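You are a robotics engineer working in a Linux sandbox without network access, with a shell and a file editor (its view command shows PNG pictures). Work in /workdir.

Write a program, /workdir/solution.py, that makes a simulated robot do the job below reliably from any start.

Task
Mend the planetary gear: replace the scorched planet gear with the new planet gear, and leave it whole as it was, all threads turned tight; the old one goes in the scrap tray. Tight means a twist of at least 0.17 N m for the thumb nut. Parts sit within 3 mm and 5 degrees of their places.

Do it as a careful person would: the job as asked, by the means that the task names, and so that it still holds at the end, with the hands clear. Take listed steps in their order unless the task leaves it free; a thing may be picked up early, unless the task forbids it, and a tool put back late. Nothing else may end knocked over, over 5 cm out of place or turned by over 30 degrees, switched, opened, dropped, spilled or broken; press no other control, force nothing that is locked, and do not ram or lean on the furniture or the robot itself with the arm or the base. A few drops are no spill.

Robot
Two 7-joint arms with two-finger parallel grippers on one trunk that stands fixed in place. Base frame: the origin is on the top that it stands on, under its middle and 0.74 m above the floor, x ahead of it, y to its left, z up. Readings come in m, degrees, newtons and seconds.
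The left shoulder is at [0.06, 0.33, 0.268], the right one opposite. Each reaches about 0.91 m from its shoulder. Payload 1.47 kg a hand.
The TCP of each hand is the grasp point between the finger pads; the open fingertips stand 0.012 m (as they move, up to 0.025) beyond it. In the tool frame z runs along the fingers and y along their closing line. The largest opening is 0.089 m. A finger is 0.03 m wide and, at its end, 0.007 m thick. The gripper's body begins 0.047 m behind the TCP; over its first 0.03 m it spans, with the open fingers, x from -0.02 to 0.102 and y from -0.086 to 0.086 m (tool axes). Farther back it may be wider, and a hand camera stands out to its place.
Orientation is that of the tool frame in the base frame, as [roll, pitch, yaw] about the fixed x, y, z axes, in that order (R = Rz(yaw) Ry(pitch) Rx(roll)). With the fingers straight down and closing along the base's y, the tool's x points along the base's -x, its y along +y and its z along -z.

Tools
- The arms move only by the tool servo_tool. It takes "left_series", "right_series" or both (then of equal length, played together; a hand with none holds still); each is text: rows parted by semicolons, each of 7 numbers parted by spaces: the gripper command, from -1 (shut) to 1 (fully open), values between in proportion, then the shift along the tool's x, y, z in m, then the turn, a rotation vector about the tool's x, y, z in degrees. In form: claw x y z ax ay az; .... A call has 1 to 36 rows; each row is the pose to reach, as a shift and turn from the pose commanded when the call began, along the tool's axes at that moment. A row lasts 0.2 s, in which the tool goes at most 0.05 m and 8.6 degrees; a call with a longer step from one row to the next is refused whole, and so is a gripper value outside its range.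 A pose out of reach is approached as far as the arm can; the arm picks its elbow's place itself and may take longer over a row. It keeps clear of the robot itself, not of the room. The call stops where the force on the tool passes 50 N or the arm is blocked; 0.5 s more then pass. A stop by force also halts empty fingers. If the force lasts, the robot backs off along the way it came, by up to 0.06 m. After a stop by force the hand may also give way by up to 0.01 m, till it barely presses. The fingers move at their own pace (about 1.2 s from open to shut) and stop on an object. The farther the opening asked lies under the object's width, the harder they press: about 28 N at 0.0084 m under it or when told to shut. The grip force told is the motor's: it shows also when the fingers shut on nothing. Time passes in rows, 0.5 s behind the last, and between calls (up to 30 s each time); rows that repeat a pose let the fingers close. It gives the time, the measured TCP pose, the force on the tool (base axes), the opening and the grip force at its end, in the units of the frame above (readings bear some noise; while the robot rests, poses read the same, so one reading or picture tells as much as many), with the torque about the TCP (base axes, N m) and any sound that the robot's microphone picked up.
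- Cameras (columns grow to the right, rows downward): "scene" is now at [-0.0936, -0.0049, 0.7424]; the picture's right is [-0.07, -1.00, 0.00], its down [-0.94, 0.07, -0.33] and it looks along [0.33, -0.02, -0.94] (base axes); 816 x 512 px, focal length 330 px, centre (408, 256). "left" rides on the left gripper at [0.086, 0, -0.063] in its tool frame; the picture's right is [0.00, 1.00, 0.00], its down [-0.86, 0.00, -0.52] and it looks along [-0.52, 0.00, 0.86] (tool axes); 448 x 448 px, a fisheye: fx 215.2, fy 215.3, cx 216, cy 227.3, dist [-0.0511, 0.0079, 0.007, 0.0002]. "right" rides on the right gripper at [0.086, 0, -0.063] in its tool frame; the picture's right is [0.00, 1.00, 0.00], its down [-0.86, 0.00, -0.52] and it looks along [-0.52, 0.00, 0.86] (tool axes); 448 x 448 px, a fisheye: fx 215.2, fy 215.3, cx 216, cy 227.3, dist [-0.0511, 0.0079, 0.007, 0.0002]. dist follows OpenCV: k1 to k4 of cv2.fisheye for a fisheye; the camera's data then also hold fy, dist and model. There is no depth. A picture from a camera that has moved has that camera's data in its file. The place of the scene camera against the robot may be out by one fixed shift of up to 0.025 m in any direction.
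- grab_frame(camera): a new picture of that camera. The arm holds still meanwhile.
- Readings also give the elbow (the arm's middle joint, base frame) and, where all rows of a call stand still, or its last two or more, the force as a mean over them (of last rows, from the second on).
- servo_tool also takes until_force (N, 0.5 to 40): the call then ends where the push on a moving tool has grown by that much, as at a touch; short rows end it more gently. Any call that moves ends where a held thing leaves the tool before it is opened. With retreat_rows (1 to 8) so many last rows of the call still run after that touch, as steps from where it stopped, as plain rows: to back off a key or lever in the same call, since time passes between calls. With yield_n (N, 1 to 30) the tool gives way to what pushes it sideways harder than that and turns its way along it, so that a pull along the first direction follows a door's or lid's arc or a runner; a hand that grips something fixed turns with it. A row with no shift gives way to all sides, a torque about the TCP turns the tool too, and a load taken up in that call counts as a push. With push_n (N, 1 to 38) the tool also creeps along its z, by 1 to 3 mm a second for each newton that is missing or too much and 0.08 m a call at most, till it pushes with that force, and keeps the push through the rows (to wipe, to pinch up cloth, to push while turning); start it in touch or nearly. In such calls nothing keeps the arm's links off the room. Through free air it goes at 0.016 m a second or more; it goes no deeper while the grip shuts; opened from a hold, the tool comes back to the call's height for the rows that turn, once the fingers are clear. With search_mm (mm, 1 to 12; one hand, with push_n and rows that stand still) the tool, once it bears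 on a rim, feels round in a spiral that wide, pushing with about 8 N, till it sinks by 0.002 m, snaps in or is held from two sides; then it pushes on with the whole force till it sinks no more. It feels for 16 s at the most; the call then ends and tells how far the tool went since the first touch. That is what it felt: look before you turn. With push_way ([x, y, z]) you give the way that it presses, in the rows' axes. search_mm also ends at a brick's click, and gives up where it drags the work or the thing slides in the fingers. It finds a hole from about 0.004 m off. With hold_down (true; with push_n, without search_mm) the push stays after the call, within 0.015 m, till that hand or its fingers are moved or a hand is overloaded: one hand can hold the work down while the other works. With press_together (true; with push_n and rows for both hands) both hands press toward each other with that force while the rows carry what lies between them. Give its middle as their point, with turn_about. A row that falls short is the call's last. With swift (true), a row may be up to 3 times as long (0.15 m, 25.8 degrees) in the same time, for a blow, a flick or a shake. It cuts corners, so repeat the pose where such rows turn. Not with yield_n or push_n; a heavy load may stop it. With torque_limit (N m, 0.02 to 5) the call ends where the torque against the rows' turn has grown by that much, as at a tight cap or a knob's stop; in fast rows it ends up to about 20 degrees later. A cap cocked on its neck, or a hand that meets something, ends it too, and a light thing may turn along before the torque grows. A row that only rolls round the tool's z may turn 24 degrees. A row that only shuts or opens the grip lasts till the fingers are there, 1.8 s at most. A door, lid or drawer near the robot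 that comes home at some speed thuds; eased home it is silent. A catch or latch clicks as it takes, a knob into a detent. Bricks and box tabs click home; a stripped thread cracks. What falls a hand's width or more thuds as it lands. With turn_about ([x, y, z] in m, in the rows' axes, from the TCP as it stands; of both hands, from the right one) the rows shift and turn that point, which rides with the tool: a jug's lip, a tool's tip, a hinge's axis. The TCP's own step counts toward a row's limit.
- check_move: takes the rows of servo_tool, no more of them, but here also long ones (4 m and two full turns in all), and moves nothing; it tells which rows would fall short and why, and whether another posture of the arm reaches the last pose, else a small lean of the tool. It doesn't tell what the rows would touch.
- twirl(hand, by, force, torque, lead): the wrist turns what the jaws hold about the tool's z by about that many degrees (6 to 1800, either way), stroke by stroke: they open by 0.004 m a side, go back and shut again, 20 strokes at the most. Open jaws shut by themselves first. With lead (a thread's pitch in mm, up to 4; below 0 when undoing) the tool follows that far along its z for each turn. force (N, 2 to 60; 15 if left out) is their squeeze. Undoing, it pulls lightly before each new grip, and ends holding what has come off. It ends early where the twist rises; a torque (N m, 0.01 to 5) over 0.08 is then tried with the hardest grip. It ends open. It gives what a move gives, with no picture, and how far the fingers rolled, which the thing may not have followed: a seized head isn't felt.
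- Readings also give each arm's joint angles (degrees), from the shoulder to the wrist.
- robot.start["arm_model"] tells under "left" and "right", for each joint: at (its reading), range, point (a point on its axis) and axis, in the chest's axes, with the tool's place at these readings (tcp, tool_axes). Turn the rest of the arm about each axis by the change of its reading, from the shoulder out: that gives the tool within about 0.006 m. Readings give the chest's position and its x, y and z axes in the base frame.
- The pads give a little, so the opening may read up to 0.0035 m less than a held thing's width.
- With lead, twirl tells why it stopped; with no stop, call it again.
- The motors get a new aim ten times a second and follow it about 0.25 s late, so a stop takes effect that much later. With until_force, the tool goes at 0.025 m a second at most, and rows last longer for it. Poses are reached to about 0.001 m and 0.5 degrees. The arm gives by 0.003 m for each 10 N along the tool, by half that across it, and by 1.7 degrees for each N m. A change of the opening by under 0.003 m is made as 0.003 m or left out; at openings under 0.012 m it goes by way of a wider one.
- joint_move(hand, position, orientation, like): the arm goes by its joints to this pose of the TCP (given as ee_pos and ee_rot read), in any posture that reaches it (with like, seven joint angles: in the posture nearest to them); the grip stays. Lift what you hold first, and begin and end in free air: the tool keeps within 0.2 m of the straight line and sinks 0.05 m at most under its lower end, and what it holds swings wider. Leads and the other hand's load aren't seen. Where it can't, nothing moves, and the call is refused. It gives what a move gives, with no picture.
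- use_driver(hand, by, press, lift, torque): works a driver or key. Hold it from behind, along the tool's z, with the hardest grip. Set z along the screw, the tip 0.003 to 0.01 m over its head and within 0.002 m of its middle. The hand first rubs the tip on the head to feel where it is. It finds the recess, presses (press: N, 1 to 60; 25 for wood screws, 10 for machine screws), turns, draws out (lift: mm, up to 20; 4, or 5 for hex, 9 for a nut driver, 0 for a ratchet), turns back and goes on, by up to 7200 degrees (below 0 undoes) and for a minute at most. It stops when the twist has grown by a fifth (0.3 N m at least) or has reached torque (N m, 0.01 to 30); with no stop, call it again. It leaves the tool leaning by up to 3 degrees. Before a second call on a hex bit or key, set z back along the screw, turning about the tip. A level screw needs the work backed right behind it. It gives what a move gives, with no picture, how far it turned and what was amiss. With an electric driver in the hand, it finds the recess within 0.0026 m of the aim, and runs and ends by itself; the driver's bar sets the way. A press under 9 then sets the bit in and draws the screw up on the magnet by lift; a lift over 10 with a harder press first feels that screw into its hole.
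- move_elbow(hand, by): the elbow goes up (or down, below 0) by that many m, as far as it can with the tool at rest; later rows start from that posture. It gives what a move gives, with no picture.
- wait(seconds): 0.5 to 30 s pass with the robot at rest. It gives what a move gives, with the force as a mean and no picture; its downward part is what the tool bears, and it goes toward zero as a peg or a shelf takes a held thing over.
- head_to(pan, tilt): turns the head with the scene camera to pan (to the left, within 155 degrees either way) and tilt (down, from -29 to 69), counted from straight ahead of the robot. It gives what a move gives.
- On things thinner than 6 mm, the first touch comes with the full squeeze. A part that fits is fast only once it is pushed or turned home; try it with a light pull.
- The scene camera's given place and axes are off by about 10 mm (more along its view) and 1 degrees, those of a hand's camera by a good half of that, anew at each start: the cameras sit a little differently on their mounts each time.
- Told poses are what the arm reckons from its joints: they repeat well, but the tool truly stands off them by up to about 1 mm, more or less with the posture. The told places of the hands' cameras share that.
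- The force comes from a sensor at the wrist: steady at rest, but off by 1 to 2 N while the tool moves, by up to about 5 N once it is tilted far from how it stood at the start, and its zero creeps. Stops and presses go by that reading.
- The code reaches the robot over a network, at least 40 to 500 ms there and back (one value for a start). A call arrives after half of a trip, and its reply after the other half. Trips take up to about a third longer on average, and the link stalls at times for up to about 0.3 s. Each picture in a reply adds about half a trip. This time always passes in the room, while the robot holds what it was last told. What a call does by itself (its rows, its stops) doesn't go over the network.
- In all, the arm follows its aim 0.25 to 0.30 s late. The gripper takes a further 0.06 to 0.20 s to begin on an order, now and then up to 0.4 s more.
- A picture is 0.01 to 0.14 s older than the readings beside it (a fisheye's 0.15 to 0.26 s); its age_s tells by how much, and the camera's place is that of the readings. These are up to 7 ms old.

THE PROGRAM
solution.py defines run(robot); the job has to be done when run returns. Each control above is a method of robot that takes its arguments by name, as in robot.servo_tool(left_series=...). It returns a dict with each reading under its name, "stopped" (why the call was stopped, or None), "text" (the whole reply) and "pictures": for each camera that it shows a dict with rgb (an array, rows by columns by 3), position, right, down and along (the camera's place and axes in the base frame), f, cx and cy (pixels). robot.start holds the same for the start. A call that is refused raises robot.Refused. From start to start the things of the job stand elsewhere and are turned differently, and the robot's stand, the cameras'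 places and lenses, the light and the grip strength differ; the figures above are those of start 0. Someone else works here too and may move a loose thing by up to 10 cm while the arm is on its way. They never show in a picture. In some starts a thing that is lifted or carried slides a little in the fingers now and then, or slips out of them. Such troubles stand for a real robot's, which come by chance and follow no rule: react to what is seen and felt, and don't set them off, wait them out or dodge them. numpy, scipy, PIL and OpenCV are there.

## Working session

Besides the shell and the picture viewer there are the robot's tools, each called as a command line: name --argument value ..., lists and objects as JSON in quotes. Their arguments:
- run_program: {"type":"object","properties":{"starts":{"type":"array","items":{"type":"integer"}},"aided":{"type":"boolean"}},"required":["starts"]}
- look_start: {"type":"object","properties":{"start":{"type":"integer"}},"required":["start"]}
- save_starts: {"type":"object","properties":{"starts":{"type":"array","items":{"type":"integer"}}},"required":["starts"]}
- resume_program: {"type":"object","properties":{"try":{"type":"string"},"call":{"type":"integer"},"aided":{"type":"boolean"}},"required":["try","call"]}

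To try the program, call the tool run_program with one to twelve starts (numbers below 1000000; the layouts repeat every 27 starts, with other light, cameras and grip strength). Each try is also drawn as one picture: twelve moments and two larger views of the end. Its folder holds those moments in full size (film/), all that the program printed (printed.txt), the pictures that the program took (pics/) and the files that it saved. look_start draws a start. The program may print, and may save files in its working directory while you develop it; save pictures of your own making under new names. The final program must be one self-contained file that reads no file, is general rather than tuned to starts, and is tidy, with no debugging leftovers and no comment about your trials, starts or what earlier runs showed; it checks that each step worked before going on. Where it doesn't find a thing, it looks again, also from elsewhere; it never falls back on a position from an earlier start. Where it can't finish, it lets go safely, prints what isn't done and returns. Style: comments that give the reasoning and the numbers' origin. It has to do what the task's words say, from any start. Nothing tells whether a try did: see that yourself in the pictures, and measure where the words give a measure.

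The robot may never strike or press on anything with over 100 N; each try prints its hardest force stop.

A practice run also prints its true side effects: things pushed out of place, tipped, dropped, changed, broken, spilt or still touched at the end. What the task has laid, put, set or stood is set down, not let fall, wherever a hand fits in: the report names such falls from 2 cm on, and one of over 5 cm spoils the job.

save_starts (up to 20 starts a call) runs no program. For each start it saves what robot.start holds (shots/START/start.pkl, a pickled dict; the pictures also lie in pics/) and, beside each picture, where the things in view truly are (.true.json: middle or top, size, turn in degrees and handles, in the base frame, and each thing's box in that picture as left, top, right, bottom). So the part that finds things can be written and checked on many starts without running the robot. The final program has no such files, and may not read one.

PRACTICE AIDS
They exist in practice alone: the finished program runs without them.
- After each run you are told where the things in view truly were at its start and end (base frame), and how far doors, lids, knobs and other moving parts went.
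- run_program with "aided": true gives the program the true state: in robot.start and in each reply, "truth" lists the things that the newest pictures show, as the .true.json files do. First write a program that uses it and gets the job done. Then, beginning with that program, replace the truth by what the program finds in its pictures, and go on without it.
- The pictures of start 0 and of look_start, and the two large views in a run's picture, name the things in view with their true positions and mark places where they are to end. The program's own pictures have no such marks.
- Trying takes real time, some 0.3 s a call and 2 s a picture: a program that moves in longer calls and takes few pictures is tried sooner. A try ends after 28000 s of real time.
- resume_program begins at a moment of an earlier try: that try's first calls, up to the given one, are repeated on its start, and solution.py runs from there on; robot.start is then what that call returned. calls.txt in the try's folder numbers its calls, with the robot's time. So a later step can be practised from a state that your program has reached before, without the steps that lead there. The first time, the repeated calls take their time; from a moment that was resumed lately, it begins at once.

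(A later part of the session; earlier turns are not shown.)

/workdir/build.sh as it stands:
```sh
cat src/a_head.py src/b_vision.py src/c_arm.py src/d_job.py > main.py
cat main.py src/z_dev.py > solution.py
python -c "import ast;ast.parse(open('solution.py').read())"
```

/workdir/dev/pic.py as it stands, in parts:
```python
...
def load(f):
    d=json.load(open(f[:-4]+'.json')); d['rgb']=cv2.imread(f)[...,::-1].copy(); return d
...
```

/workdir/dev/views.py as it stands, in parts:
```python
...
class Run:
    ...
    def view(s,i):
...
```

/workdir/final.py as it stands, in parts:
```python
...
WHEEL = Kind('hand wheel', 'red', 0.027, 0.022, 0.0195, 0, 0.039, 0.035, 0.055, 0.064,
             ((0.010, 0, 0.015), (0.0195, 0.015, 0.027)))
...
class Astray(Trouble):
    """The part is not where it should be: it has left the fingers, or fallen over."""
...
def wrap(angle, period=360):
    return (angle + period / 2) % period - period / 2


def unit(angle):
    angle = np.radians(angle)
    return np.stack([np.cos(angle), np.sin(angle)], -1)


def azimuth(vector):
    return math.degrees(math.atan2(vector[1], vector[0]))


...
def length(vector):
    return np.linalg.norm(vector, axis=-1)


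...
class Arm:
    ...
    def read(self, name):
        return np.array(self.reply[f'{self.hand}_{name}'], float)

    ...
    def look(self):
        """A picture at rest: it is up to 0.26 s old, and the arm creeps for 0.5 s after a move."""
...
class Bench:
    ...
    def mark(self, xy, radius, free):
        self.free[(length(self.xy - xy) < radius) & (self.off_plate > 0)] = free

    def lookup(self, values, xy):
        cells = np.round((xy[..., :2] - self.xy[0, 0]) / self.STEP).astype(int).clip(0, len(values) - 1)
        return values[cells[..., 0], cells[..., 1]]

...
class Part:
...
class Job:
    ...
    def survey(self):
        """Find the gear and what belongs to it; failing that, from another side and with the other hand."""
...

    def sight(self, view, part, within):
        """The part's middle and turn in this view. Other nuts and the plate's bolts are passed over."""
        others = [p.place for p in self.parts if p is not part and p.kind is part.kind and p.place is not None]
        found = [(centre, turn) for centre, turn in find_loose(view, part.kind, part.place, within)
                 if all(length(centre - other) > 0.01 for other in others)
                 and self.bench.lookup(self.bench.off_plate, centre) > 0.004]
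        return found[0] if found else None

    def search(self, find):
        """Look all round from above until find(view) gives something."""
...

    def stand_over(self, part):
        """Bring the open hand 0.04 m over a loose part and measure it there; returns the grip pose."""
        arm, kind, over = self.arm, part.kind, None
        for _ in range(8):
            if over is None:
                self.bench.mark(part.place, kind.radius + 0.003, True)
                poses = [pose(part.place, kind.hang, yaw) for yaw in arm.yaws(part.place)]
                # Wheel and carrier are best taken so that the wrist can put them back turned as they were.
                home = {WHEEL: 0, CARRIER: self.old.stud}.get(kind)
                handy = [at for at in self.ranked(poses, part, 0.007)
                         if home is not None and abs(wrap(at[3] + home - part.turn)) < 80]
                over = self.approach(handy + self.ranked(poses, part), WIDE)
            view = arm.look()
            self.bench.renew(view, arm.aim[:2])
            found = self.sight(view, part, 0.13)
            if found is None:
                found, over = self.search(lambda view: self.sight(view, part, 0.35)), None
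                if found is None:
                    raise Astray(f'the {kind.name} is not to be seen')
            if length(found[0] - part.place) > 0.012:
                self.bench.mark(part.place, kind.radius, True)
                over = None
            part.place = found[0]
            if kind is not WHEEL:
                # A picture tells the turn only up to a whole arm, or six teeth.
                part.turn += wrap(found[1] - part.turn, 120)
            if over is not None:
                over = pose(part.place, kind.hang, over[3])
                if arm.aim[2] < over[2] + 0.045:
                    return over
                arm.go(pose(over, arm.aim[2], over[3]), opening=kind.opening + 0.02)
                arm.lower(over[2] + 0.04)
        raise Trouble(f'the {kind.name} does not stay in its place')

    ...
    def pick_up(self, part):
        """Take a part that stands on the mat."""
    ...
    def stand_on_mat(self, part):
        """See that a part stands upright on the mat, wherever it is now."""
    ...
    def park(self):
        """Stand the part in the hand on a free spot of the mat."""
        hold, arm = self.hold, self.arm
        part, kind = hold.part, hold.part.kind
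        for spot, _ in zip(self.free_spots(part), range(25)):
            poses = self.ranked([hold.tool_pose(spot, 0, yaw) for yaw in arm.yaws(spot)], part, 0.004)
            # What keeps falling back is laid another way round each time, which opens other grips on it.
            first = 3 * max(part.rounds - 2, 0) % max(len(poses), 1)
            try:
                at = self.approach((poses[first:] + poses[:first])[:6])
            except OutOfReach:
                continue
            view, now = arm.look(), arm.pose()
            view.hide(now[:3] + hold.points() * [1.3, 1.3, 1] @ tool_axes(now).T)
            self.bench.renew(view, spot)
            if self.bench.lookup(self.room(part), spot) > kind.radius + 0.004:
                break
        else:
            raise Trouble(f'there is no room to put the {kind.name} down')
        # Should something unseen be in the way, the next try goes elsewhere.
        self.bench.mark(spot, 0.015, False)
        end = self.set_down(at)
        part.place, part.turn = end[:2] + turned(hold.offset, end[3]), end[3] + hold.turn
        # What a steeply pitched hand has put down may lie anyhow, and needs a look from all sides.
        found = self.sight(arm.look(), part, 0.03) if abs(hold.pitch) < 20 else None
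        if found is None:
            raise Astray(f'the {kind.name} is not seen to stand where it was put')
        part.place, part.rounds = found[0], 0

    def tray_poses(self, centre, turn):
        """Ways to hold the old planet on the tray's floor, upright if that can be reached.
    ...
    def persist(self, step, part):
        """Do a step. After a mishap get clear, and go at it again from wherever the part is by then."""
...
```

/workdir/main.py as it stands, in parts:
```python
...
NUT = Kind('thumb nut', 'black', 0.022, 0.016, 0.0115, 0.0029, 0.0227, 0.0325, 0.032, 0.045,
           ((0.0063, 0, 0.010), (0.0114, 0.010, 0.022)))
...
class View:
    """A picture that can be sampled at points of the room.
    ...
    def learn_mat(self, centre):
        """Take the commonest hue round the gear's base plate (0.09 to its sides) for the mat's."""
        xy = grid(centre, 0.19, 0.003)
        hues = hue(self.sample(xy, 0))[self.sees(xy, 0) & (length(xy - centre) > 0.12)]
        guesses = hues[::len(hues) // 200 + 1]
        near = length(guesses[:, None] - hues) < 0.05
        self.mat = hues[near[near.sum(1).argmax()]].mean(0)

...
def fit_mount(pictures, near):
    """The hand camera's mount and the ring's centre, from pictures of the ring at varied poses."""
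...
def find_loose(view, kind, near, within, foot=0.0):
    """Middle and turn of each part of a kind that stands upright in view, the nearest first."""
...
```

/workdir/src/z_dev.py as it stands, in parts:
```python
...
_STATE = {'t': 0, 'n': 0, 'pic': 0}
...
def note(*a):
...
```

View /tmp/w.png

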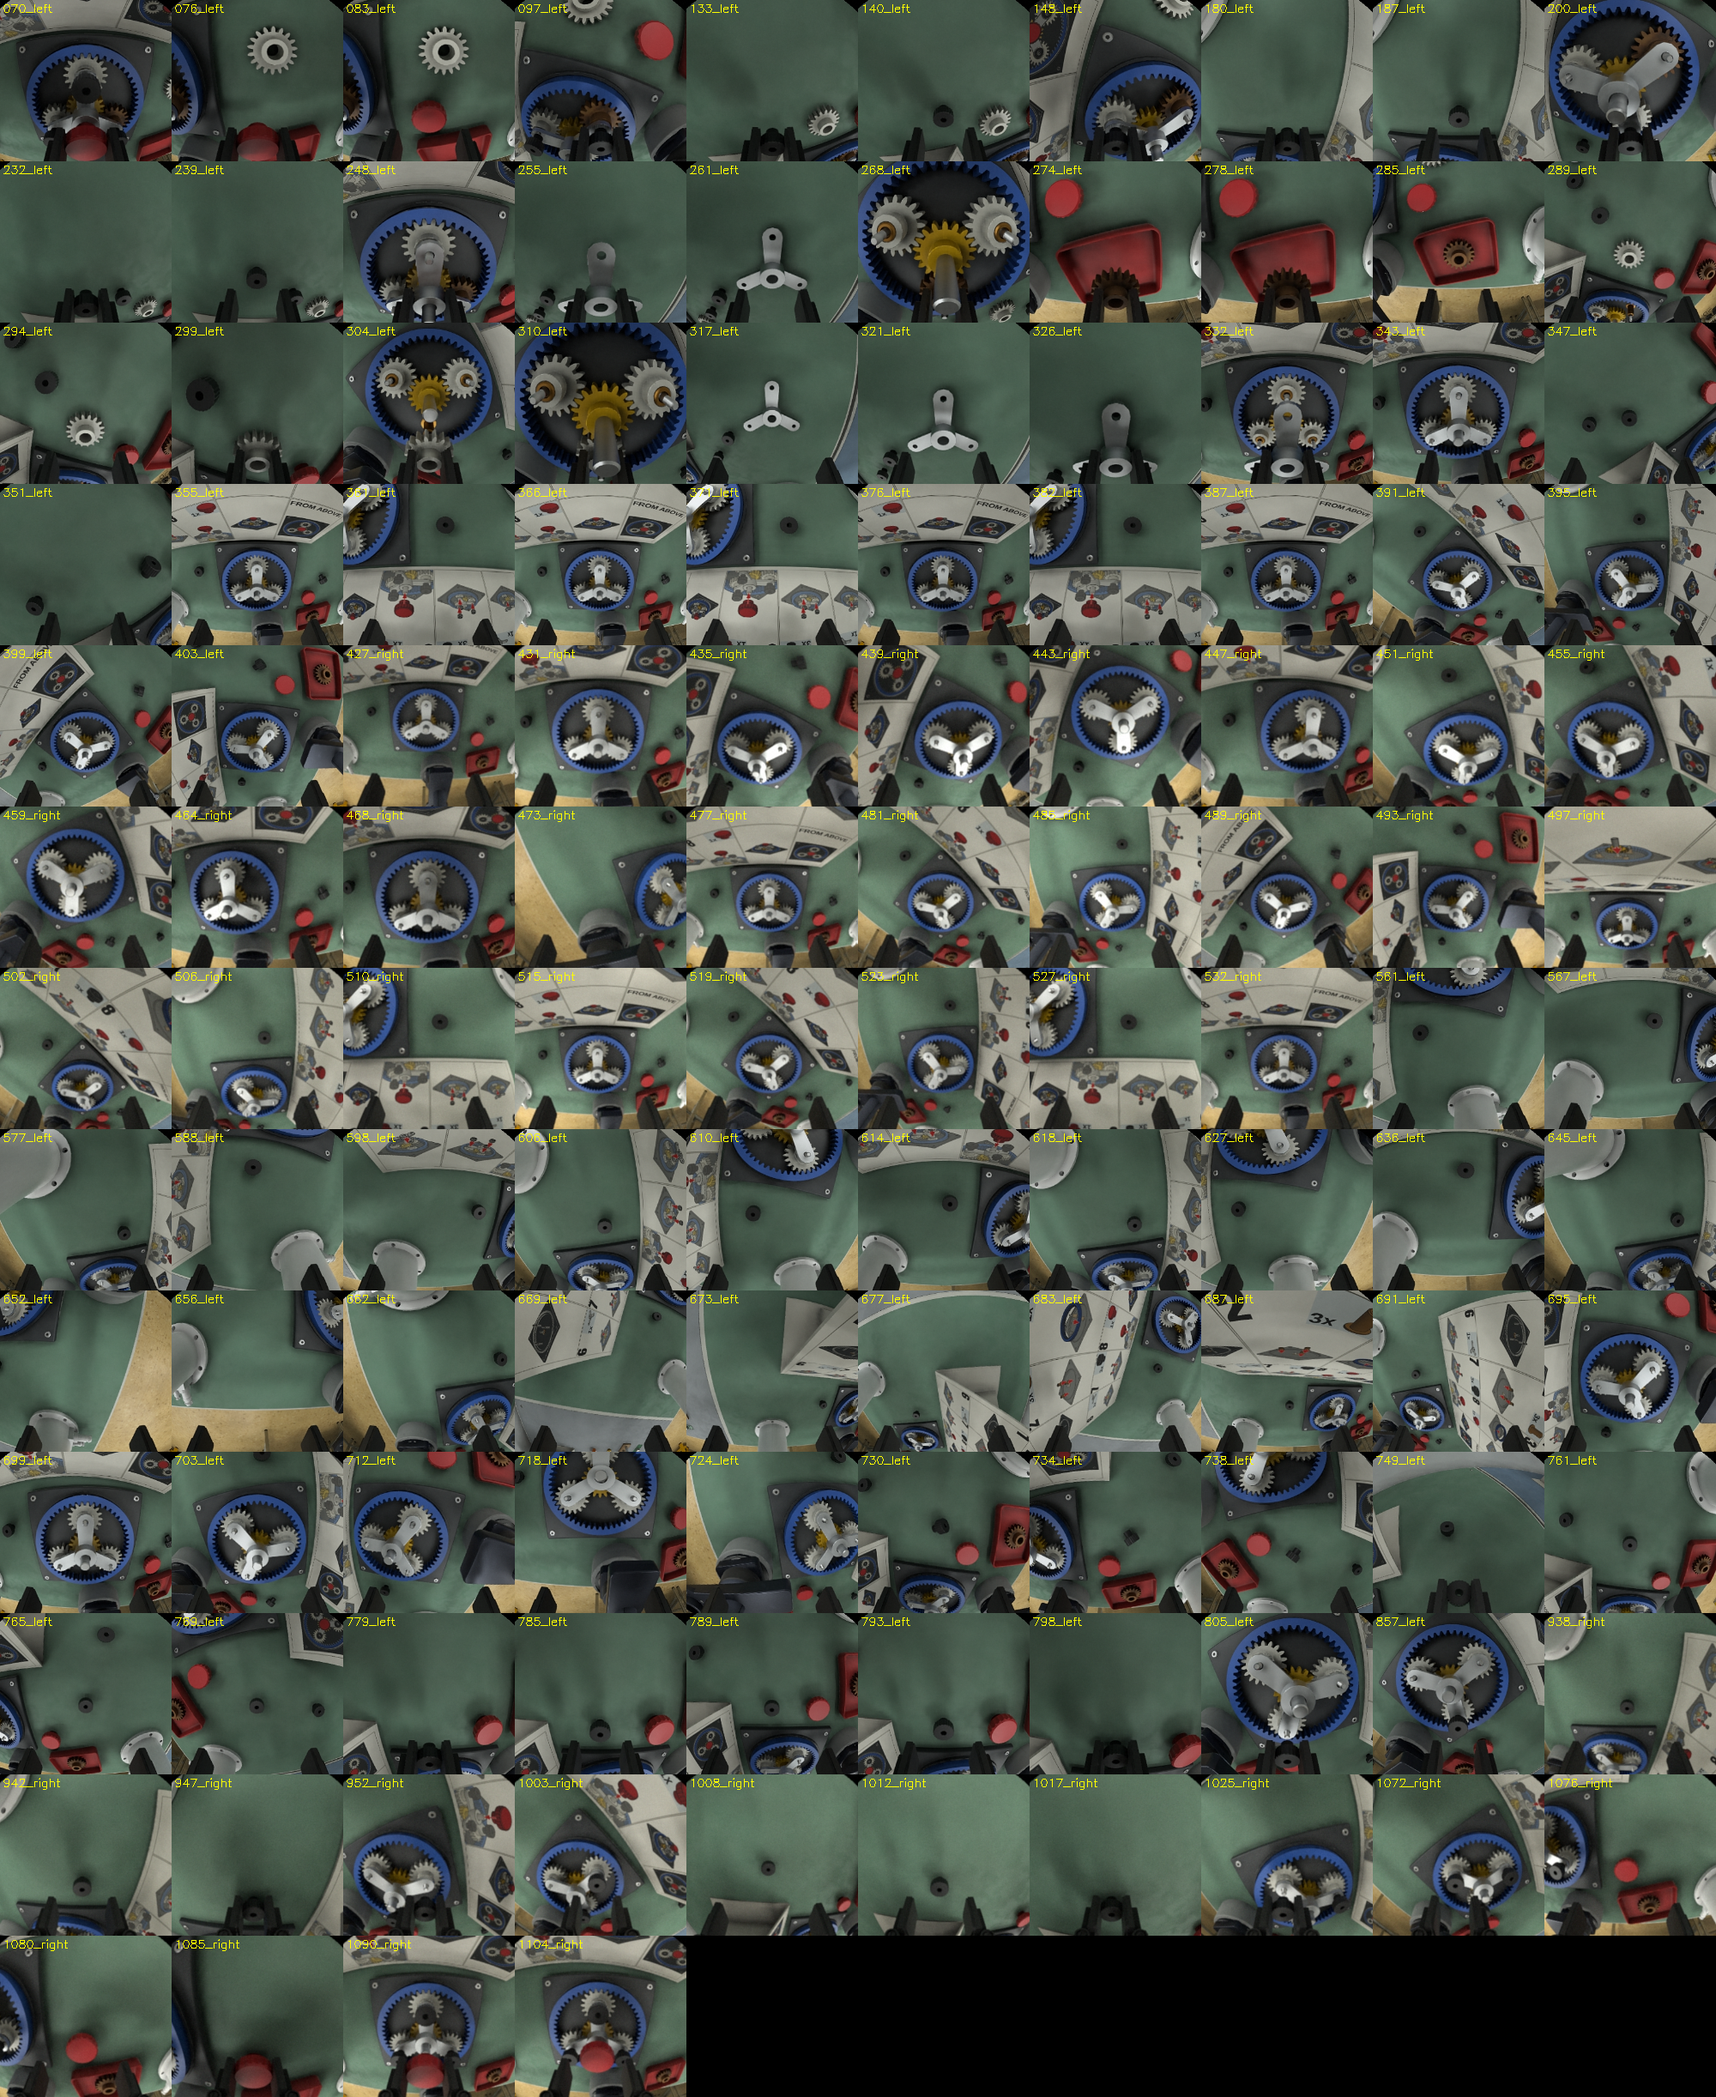

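View /workdir/runs/054_start151/film.png

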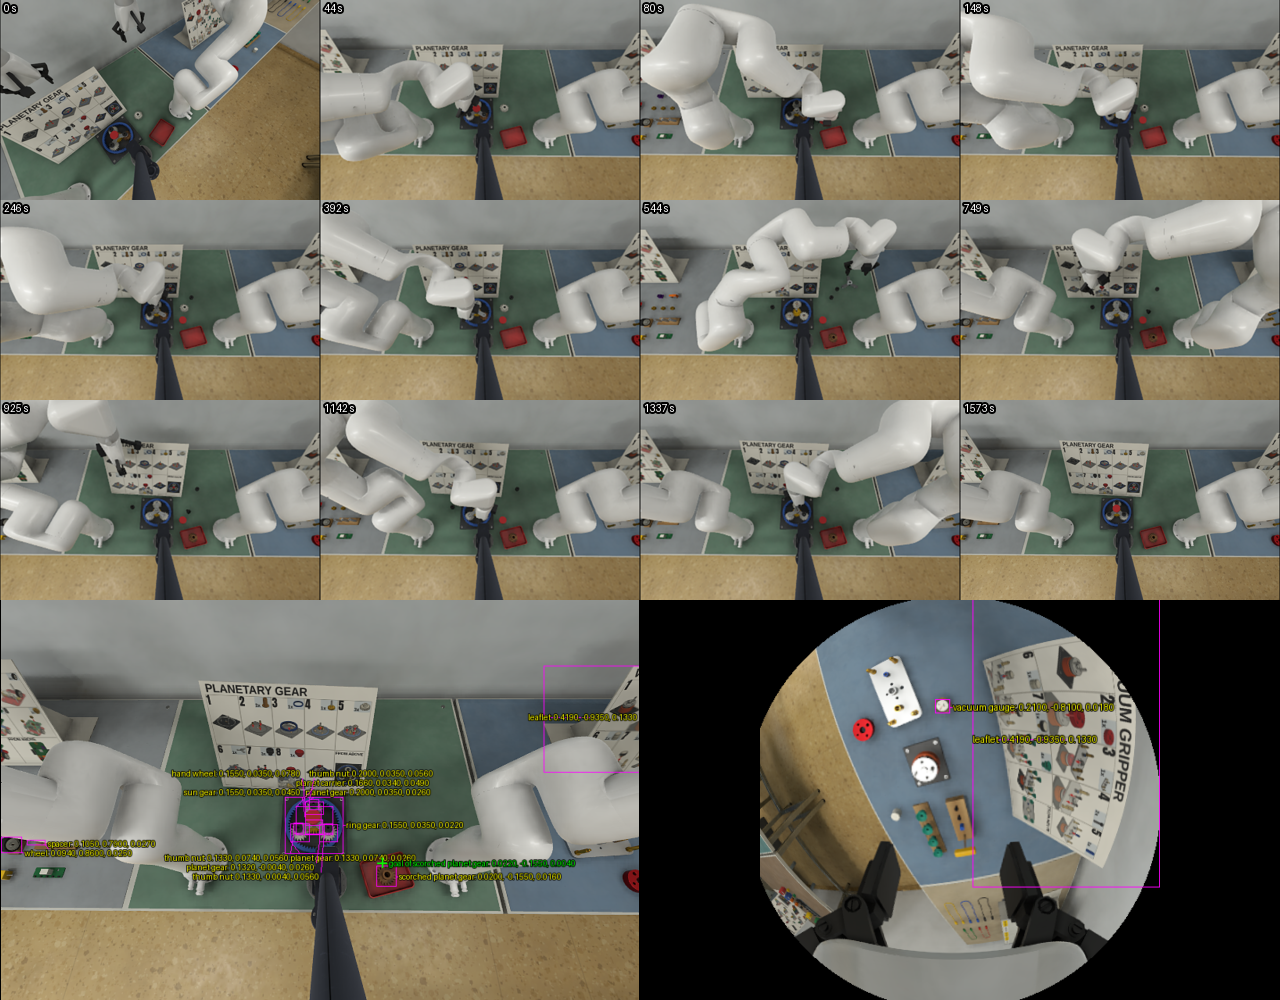

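```bash
cd /workdir && python - <<'E'
import cv2,glob,numpy as np,json
ims=[]
for n in (239,261,289,294,299,317,321,326,332,343,347,351):
    f=f'runs/054_start151/pics/{n}_left.png'; j=json.load(open(f[:-3]+'json'))
    im=np.clip(cv2.imread(f)*1.7,0,255).astype(np.uint8); cv2.putText(im,f"{n} {np.round(j['position'],3)}",(3,18),0,0.55,(0,255,255),2); ims.append(im)
cv2.imwrite('/tmp/w.png',np.vstack([np.hstack(ims[k:k+4]) for k in range(0,12,4)]))
E
```

```text
(no output)
```

View /tmp/w.png

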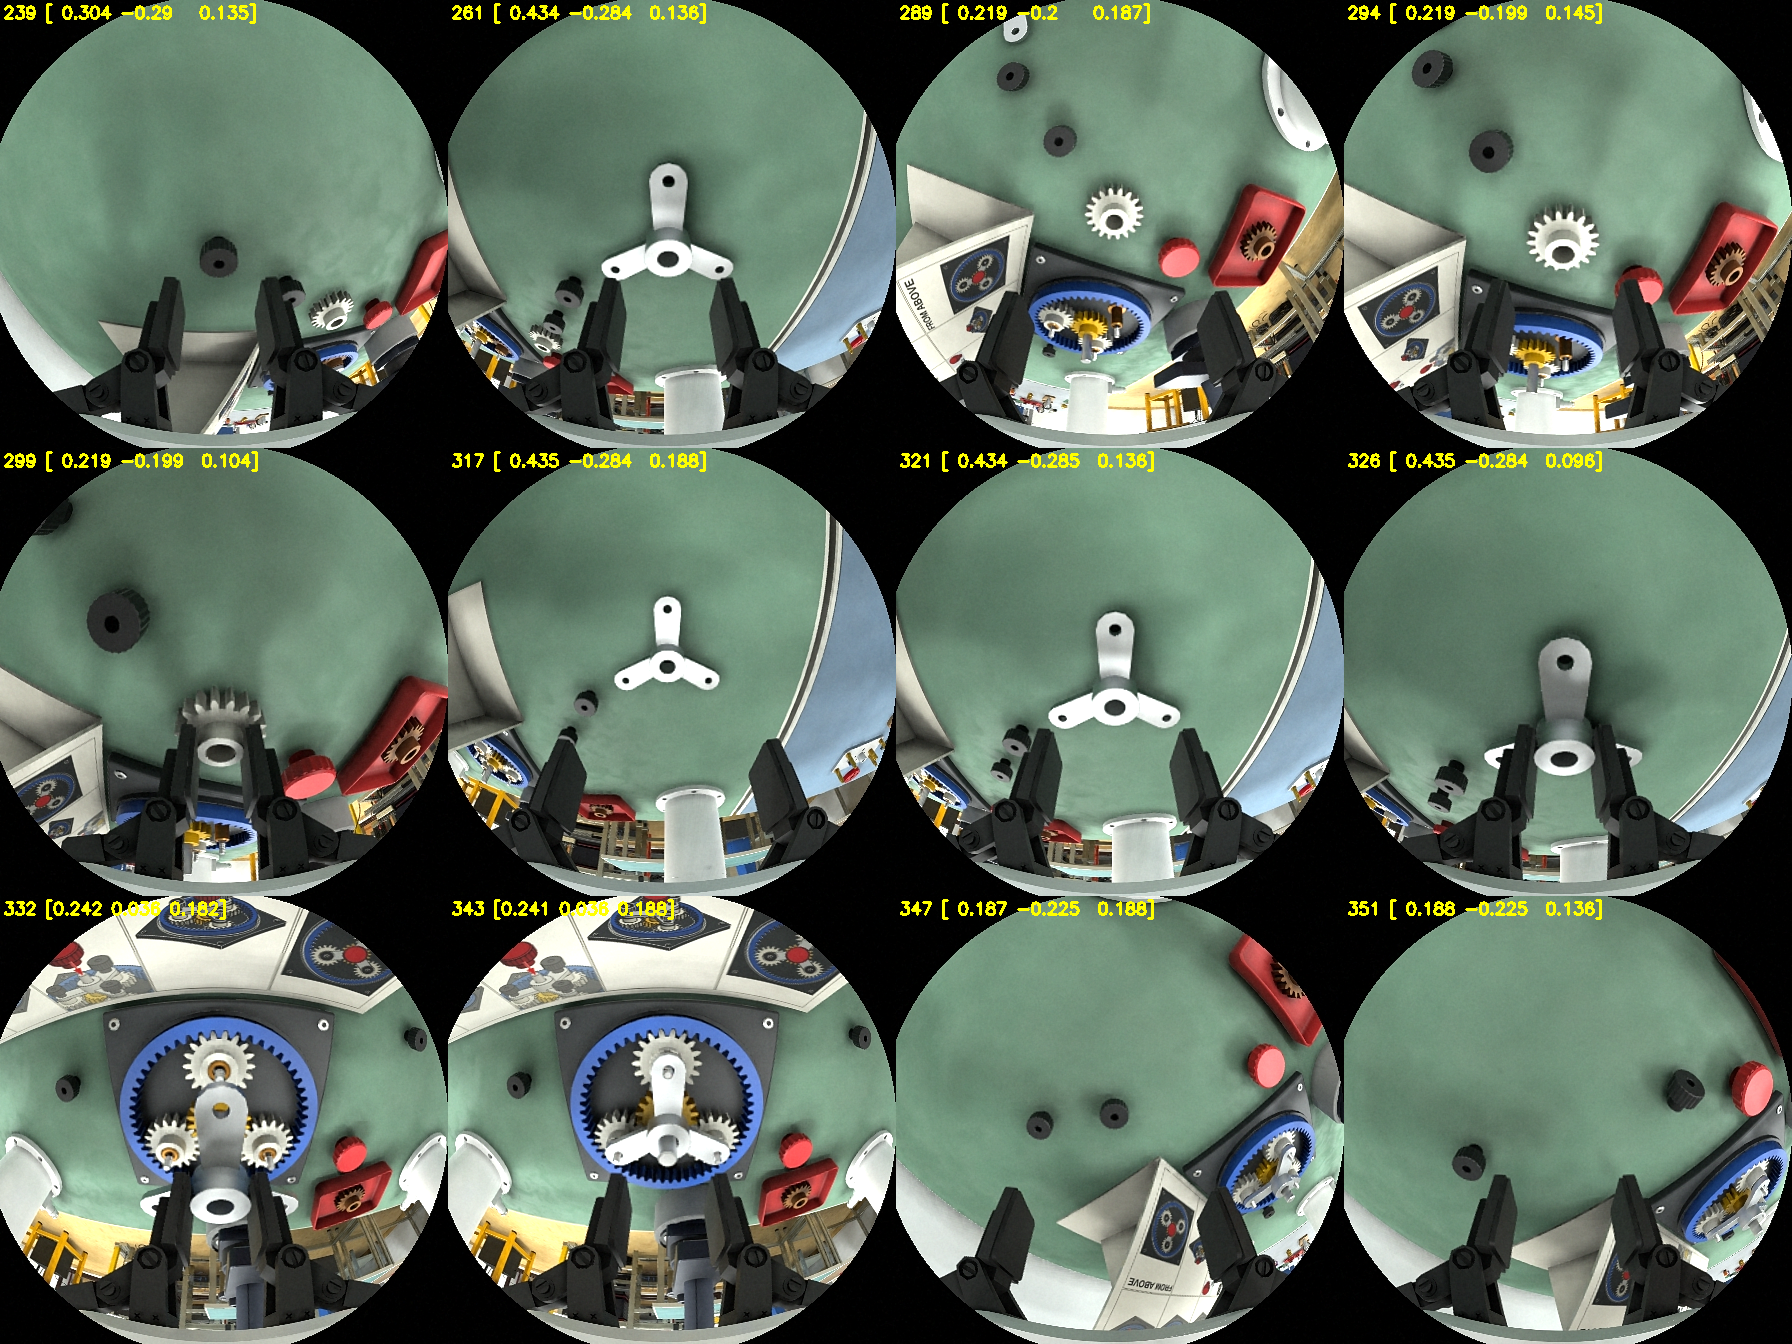

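```bash
cd /workdir && cat > dev/p151.py <<'E'
import sys,json,glob; sys.path[:0]=['/workdir','/workdir/dev']
import main as M; M.note=lambda *a:None
from main import *
np.set_printoptions(precision=4,suppress=True)
D='runs/054_start151/pics/'
def pic(f):
    j=json.load(open(f[:-3]+'json')); j['rgb']=cv2.imread(f)[...,::-1].copy(); return j
fs=sorted(glob.glob(D+'*_left.png'),key=lambda f:int(f.split('/')[-1].split('_')[0]))[1:]
mount,c=fit_mount([pic(f) for f in fs[:11]],np.array([0.155,0.035])); v=View(pic(fs[0]),mount); v.learn_mat(c); mat=v.mat
print(c)
for n in (140,187,239,347,351,355,361,366,371,376,382,387,391,395,399,403):
    v=View(pic(f'{D}{n}_left.png'),mount,mat); v.clear[310:]=False
    print(n,v.place,[x for x,_ in find_loose(v,NUT,np.array([0.22,0.]),0.35)])
E
python dev/p151.py
```

```text
[0.1556 0.0357]
140 [ 0.2177 -0.2438  0.1204] [array([ 0.248 , -0.1646])]
187 [0.1846 0.2614 0.1211] [array([0.1493, 0.128 ]), array([0.1868, 0.1755])]
239 [ 0.3059 -0.2892  0.1214] [array([ 0.2481, -0.1644]), array([ 0.3041, -0.2033])]
347 [ 0.1891 -0.2263  0.1744] [array([ 0.2481, -0.1644]), array([ 0.3039, -0.2029])]
351 [ 0.1894 -0.2265  0.1221] [array([ 0.3041, -0.2034])]
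355 [0.2911 0.0377 0.2484] [array([0.2694, 0.1542]), array([0.187 , 0.1754]), array([ 0.3051, -0.203 ])]
361 [0.1839 0.1518 0.1736] [array([0.1867, 0.1755])]
366 [0.2908 0.0378 0.2496] [array([0.2691, 0.1545]), array([0.1864, 0.1757]), array([ 0.3045, -0.2036])]
371 [0.1841 0.1518 0.1739] [array([0.1866, 0.1754])]
376 [0.2909 0.0379 0.2486] [array([0.2693, 0.1537]), array([0.1868, 0.1753]), array([ 0.3048, -0.2034])]
382 [0.1844 0.1516 0.1733] [array([0.187 , 0.1756])]
387 [0.291  0.0376 0.2487] [array([0.187 , 0.1756]), array([ 0.305 , -0.2034]), array([-0.0138, -0.0449])]
391 [0.2501 0.1333 0.2484] [array([0.1863, 0.1759])]
395 [0.1661 0.1713 0.2485] [array([0.1865, 0.176 ])]
399 [ 0.253  -0.0589  0.2487] [array([0.1867, 0.1756]), array([ 0.3046, -0.2029])]
403 [ 0.1694 -0.099   0.2488] [array([ 0.0842, -0.0427]), array([0.1868, 0.1749]), array([ 0.3041, -0.2026])]
```

```bash
cd /workdir && python - <<'E'
def sub(f,a,b):
    s=open(f).read(); assert s.count(a)==1,(f,a,s.count(a)); open(f,'w').write(s.replace(a,b))
f='src/d_job.py'
sub(f,'''    def sight(self, view, part, within):
        """The part's middle and turn in this view. Other nuts and the plate's bolts are passed over."""
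        others = [p.place for p in self.parts if p is not part and p.kind is part.kind and p.place is not None]
        found = [(centre, turn) for centre, turn in find_loose(view, part.kind, part.place, within)
                 if all(length(centre - other) > 0.01 for other in others)
                 and self.bench.lookup(self.bench.off_plate, centre) > 0.004]
        return found[0] if found else None
''','''    def sightings(self, view, part, within):
        """Middle and turn of what may be the part, the nearest first; not of other nuts or the plate's bolts."""
        others = [p.place for p in self.parts if p is not part and p.kind is part.kind and p.place is not None]
        return [(centre, turn) for centre, turn in find_loose(view, part.kind, part.place, within)
                if all(length(centre - other) > 0.01 for other in others)
                and self.bench.lookup(self.bench.off_plate, centre) > 0.004]
''')
sub(f,'''    def stand_over(self, part):''','''    def search_for(self, part):
        """Sightings on which two views agree: from afar, any dark spot or printed nut may pass for a real one."""
        earlier = []

        def seen_twice(view):
            found = [(centre, turn) for centre, turn in self.sightings(view, part, 0.35)
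                     if self.bench.lookup(self.bench.leaflet, centre) == 0]
            again = [(centre, turn) for centre, turn in found if any(length(centre - old) < 0.008 for old in earlier)]
            earlier.extend(centre for centre, _ in found)
            return again

        return self.search(seen_twice)

    def stand_over(self, part):''')
sub(f,'''            found = self.sight(view, part, 0.13)
            if found is None:
                found, over = self.search(lambda view: self.sight(view, part, 0.35)), None
                if found is None:
                    raise Astray(f'the {kind.name} is not to be seen')
            if length(found[0] - part.place) > 0.012:
                note('moved', kind.name, part.place, found[0])
                self.bench.mark(part.place, kind.radius, True)
                over = None
            part.place = found[0]
            if kind is not WHEEL:
                # A picture tells the turn only up to a whole arm, or six teeth.
                part.turn += wrap(found[1] - part.turn, 120)
''','''            found = self.sightings(view, part, 0.13)
            if not found:
                found, over = self.search_for(part), None
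                if not found:
                    raise Astray(f'the {kind.name} is not to be seen')
            place, turn = found[0]
            if length(place - part.place) > 0.012:
                note('moved', kind.name, part.place, place)
                self.bench.mark(part.place, kind.radius, True)
                over = None
            part.place = place
            if kind is not WHEEL:
                # A picture tells the turn only up to a whole arm, or six teeth.
                part.turn += wrap(turn - part.turn, 120)
''')
sub(f,'''        found = self.sight(arm.look(), part, 0.03) if abs(hold.pitch) < 20 else None
        note('parked', found, part.place, part.turn)
        if found is None:
            raise Astray(f'the {kind.name} is not seen to stand where it was put')
        part.place, part.rounds = found[0], 0
''','''        found = self.sightings(arm.look(), part, 0.03) if abs(hold.pitch) < 20 else []
        note('parked', found, part.place, part.turn)
        if not found:
            raise Astray(f'the {kind.name} is not seen to stand where it was put')
        part.place, part.rounds = found[0][0], 0
''')
E
grep -n "self.sight(" src/*.py; sh build.sh && python dev/final.py && awk 'length>120' final.py | wc -l && cat >> solution.py <<'E'


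def _search_only(self):
    """Park wheel, nuts and carrier; then believe each to be elsewhere and have it found again."""
    self.survey()
    for part in (self.wheel, *self.nuts, self.carrier):
        self.persist(self.stand_on_mat, part)
    for part in (self.wheel, self.nuts[0], self.nuts[1], self.carrier, self.new):
        true, t0 = part.place.copy(), _STATE['pic']
        part.place = self.arm.centre + [0, 0.06 if true[1] < self.arm.centre[1] else -0.06]
        if length(part.place - true) > 0.33: part.place = true + 0.3 * unit(azimuth(part.place - true))
        found = self.search_for(part)
        print(part.kind.name, 'pics', _STATE['pic'] - t0, 'miss mm', None if not found else round(1000 * length(found[0][0] - true), 1), len(found or []))
        part.place = true
    # A search for something that is not there must come back empty.
    ghost = Part(NUT, place=self.arm.centre.copy())
    print('ghost', self.search_for(ghost))
    part = self.nuts[2]
    true = part.place.copy()
    part.place = self.arm.centre + [0, 0.06 if true[1] < self.arm.centre[1] else -0.06]
    def again(part):
        self.stand_on_mat(part); self.pick_up(part); print('picked, off by mm', round(1000 * length(part.place - true), 1)); self.park()
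    self.persist(again, part)
    return ['(search only)']


Job.work = _search_only
E
```

```text
never called run
1907 lines
0
```

run_program --starts '[16,8,0,22]' --aided true

```text
start 16: the program ran to its end; ended at 750 s after 474 calls; force stops 0; side effects: none; picture: runs/055_start16/film.png
truly, at the start (base frame, m): ring gear middle [0.155, 0.035, 0.022], turned 0.0 degrees; planet gear middle [0.2, 0.035, 0.026], turned 10.0 degrees; planet gear middle [0.132, 0.074, 0.026], turned 130.0 degrees; planet gear middle [0.185, -0.12, 0.012], turned -139.0 degrees; sun gear middle [0.155, 0.035, 0.045], turned 0.0 degrees; planet carrier middle [0.166, 0.035, 0.049], turned -90.0 degrees; thumb nut middle [0.2, 0.035, 0.056], turned -90.0 degrees; thumb nut middle [0.133, 0.074, 0.056], turned -90.0 degrees; thumb nut middle [0.132, -0.004, 0.056], turned -90.0 degrees; hand wheel middle [0.155, 0.035, 0.078], turned 0.0 degrees; scorched planet gear middle [0.133, -0.004, 0.026], turned -110.0 degrees; scrap top [0.022, -0.155, 0.004], turned -76.0 degrees; leaflet middle [0.349, 0.121, 0.133], turned -90.0 degrees
truly, at the end (base frame, m): ring gear middle [0.155, 0.035, 0.022], turned 0.0 degrees; bronze bush middle [0.2, 0.035, 0.025], turned -90.0 degrees; planet gear middle [0.2, 0.035, 0.026], turned 10.0 degrees; bronze bush middle [0.132, 0.074, 0.026], turned -91.0 degrees; planet gear middle [0.132, 0.074, 0.026], turned 130.0 degrees; planet gear middle [0.185, -0.12, 0.012], turned -139.0 degrees; sun gear middle [0.155, 0.035, 0.045], turned 0.0 degrees; planet carrier middle [0.36, -0.28, 0.01], turned -84.0 degrees; thumb nut middle [0.174, 0.166, 0.011], turned -120.0 degrees; thumb nut middle [0.209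, 0.198, 0.011], turned 173.0 degrees; thumb nut middle [0.186, -0.21, 0.011], turned -60.0 degrees; hand wheel middle [0.112, -0.105, 0.014], turned 0.0 degrees; scorched planet gear middle [0.133, -0.004, 0.026], turned -109.0 degrees; scrap top [0.022, -0.155, 0.004], turned -76.0 degrees; leaflet middle [0.419, -0.935, 0.133], turned -90.0 degrees; vacuum gauge middle [0.21, -0.81, 0.018], turned -90.0 degrees
hand wheel pics 2 miss mm 0.7 1
thumb nut pics 15 miss mm None 0
thumb nut pics 2 miss mm 0.3 1
carrier pics 15 miss mm None 0
new planet pics 4 miss mm 1.0 1
ghost None
picked, off by mm 0.6
Not done: (search only)

start 8: the program ran to its end; ended at 561 s after 313 calls; force stops 0; side effects: none; picture: runs/055_start8/film.png
truly, at the start (base frame, m): ring gear middle [0.155, 0.035, 0.022], turned 0.0 degrees; planet gear middle [0.2, 0.035, 0.026], turned 10.0 degrees; planet gear middle [0.132, 0.074, 0.026], turned 130.0 degrees; planet gear middle [0.182, -0.222, 0.012], turned 122.0 degrees; sun gear middle [0.155, 0.035, 0.045], turned 0.0 degrees; planet carrier middle [0.166, 0.035, 0.049], turned -90.0 degrees; thumb nut middle [0.2, 0.035, 0.056], turned -90.0 degrees; thumb nut middle [0.133, 0.074, 0.056], turned -90.0 degrees; thumb nut middle [0.132, -0.004, 0.056], turned -90.0 degrees; hand wheel middle [0.155, 0.035, 0.078], turned 0.0 degrees; scorched planet gear middle [0.133, -0.004, 0.026], turned -110.0 degrees; scrap top [0.015, -0.151, 0.004], turned 177.0 degrees; leaflet middle [0.368, 0.099, 0.133], turned -88.0 degrees
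truly, at the end (base frame, m): ring gear middle [0.155, 0.035, 0.022], turned 0.0 degrees; bronze bush middle [0.2, 0.035, 0.025], turned -90.0 degrees; planet gear middle [0.2, 0.035, 0.026], turned 10.0 degrees; bronze bush middle [0.133, 0.074, 0.025], turned -90.0 degrees; planet gear middle [0.133, 0.074, 0.026], turned 130.0 degrees; planet gear middle [0.182, -0.222, 0.012], turned 122.0 degrees; sun gear middle [0.155, 0.035, 0.045], turned 0.0 degrees; planet carrier middle [0.279, -0.225, 0.01], turned 180.0 degrees; thumb nut middle [0.231, -0.093, 0.011], turned 153.0 degrees; thumb nut middle [0.207, 0.159, 0.011], turned -118.0 degrees; thumb nut middle [0.116, -0.097, 0.011], turned -27.0 degrees; hand wheel middle [0.176, -0.117, 0.014], turned 0.0 degrees; scorched planet gear middle [0.133, -0.004, 0.026], turned -110.0 degrees; scrap top [0.015, -0.151, 0.004], turned 177.0 degrees; leaflet middle [0.419, -0.935, 0.133], turned -90.0 degrees; vacuum gauge middle [0.21, -0.81, 0.018], turned -90.0 degrees
hand wheel pics 2 miss mm 1.2 1
thumb nut pics 2 miss mm 0.6 1
thumb nut pics 2 miss mm 0.6 1
carrier pics 2 miss mm 0.7 1
new planet pics 4 miss mm 4.2 1
ghost [(array([ 0.27610526, -0.23267909]), 0.0)]
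picked, off by mm 0.3
Not done: (search only)

start 0: the program ran to its end; ended at 582 s after 359 calls; force stops 0; side effects: none; picture: runs/055_start0/film.png
truly, at the start (base frame, m): ring gear middle [0.145, -0.035, 0.022], turned -180.0 degrees; planet gear middle [0.1, -0.035, 0.026], turned -170.0 degrees; planet gear middle [0.168, -0.074, 0.026], turned -50.0 degrees; planet gear middle [0.268, 0.085, 0.012], turned 5.0 degrees; sun gear middle [0.145, -0.035, 0.045], turned -180.0 degrees; planet carrier middle [0.134, -0.035, 0.049], turned 90.0 degrees; thumb nut middle [0.1, -0.035, 0.056], turned 90.0 degrees; thumb nut middle [0.167, -0.074, 0.056], turned 90.0 degrees; thumb nut middle [0.168, 0.004, 0.056], turned 90.0 degrees; hand wheel middle [0.145, -0.035, 0.078], turned -180.0 degrees; scorched planet gear middle [0.167, 0.004, 0.026], turned 70.0 degrees; scrap top [0.22, 0.24, 0.004], turned 90.0 degrees; scrap tray middle [0.22, 0.24, 0.012], turned 90.0 degrees
truly, at the end (base frame, m): ring gear middle [0.145, -0.035, 0.022], turned -180.0 degrees; planet gear middle [0.1, -0.035, 0.026], turned -170.0 degrees; planet gear middle [0.168, -0.074, 0.026], turned -50.0 degrees; planet gear middle [0.268, 0.085, 0.012], turned 5.0 degrees; sun gear middle [0.145, -0.035, 0.045], turned 180.0 degrees; planet carrier middle [0.283, -0.185, 0.01], turned 30.0 degrees; thumb nut middle [0.137, 0.105, 0.011], turned 151.0 degrees; thumb nut middle [0.316, -0.099, 0.011], turned 106.0 degrees; thumb nut middle [0.202, 0.106, 0.011], turned 151.0 degrees; hand wheel middle [0.297, -0.035, 0.014], turned 180.0 degrees; scorched planet gear middle [0.167, 0.004, 0.026], turned 70.0 degrees; scrap top [0.22, 0.24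, 0.004], turned 90.0 degrees; wheel middle [0.206, -0.86, 0.025], turned 180.0 degrees; spacer middle [0.195, -0.79, 0.027], turned 90.0 degrees; wheel chock middle [0.205, -0.86, 0.004], turned 90.0 degrees; gear motor middle [0.285, -0.857, 0.01], turned -90.0 degrees
hand wheel pics 2 miss mm 0.7 1
thumb nut pics 2 miss mm 0.0 1
thumb nut pics 2 miss mm 0.4 1
carrier pics 2 miss mm 0.5 1
new planet pics 2 miss mm 5.2 1
ghost None
picked, off by mm 0.3
Not done: (search only)

start 22: the program ran to its end; ended at 592 s after 321 calls; force stops 0; side effects: none; picture: runs/055_start22/film.png
truly, at the start (base frame, m): ring gear middle [0.155, 0.035, 0.022], turned 0.0 degrees; planet gear middle [0.2, 0.035, 0.026], turned 10.0 degrees; planet gear middle [0.133, 0.074, 0.026], turned 130.0 degrees; planet gear middle [0.21, -0.113, 0.012], turned -23.0 degrees; sun gear middle [0.155, 0.035, 0.045], turned 0.0 degrees; planet carrier middle [0.166, 0.035, 0.049], turned -90.0 degrees; thumb nut middle [0.2, 0.035, 0.056], turned -90.0 degrees; thumb nut middle [0.133, 0.074, 0.056], turned -90.0 degrees; thumb nut middle [0.132, -0.004, 0.056], turned -90.0 degrees; hand wheel middle [0.155, 0.035, 0.078], turned 0.0 degrees; scorched planet gear middle [0.132, -0.004, 0.026], turned -110.0 degrees; scrap top [0.074, -0.147, 0.004], turned -2.0 degrees; leaflet middle [0.426, 0.116, 0.133], turned -105.0 degrees
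truly, at the end (base frame, m): ring gear middle [0.155, 0.035, 0.022], turned 0.0 degrees; planet gear middle [0.2, 0.035, 0.026], turned 10.0 degrees; planet gear middle [0.133, 0.074, 0.026], turned 129.0 degrees; planet gear middle [0.21, -0.113, 0.012], turned -23.0 degrees; sun gear middle [0.155, 0.035, 0.045], turned 0.0 degrees; planet carrier middle [0.341, -0.23, 0.01], turned -112.0 degrees; thumb nut middle [0.283, 0.151, 0.011], turned 154.0 degrees; thumb nut middle [0.276, 0.235, 0.011], turned -5.0 degrees; thumb nut middle [0.275, -0.154, 0.011], turned -141.0 degrees; hand wheel middle [0.224, 0.187, 0.014], turned -1.0 degrees; scorched planet gear middle [0.133, -0.004, 0.026], turned -110.0 degrees; scrap top [0.074, -0.147, 0.004], turned -2.0 degrees; leaflet middle [0.418, -0.935, 0.133], turned -90.0 degrees; vacuum gauge middle [0.21, -0.81, 0.018], turned -90.0 degrees; brass thumb nut middle [0.18, 0.865, 0.007], turned -90.0 degrees; wheel middle [0.095, 0.86, 0.025], turned 0.0 degrees
hand wheel pics 2 miss mm 0.5 1
thumb nut pics 4 miss mm 0.3 1
thumb nut pics 2 miss mm 0.4 2
carrier pics 2 miss mm 0.8 1
new planet pics 4 miss mm 4.3 1
ghost [(array([ 0.29269838, -0.22998638]), 0.0), (array([ 0.36606981, -0.22079206]), 0.0)]
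picked, off by mm 0.2
Not done: (search only)
```

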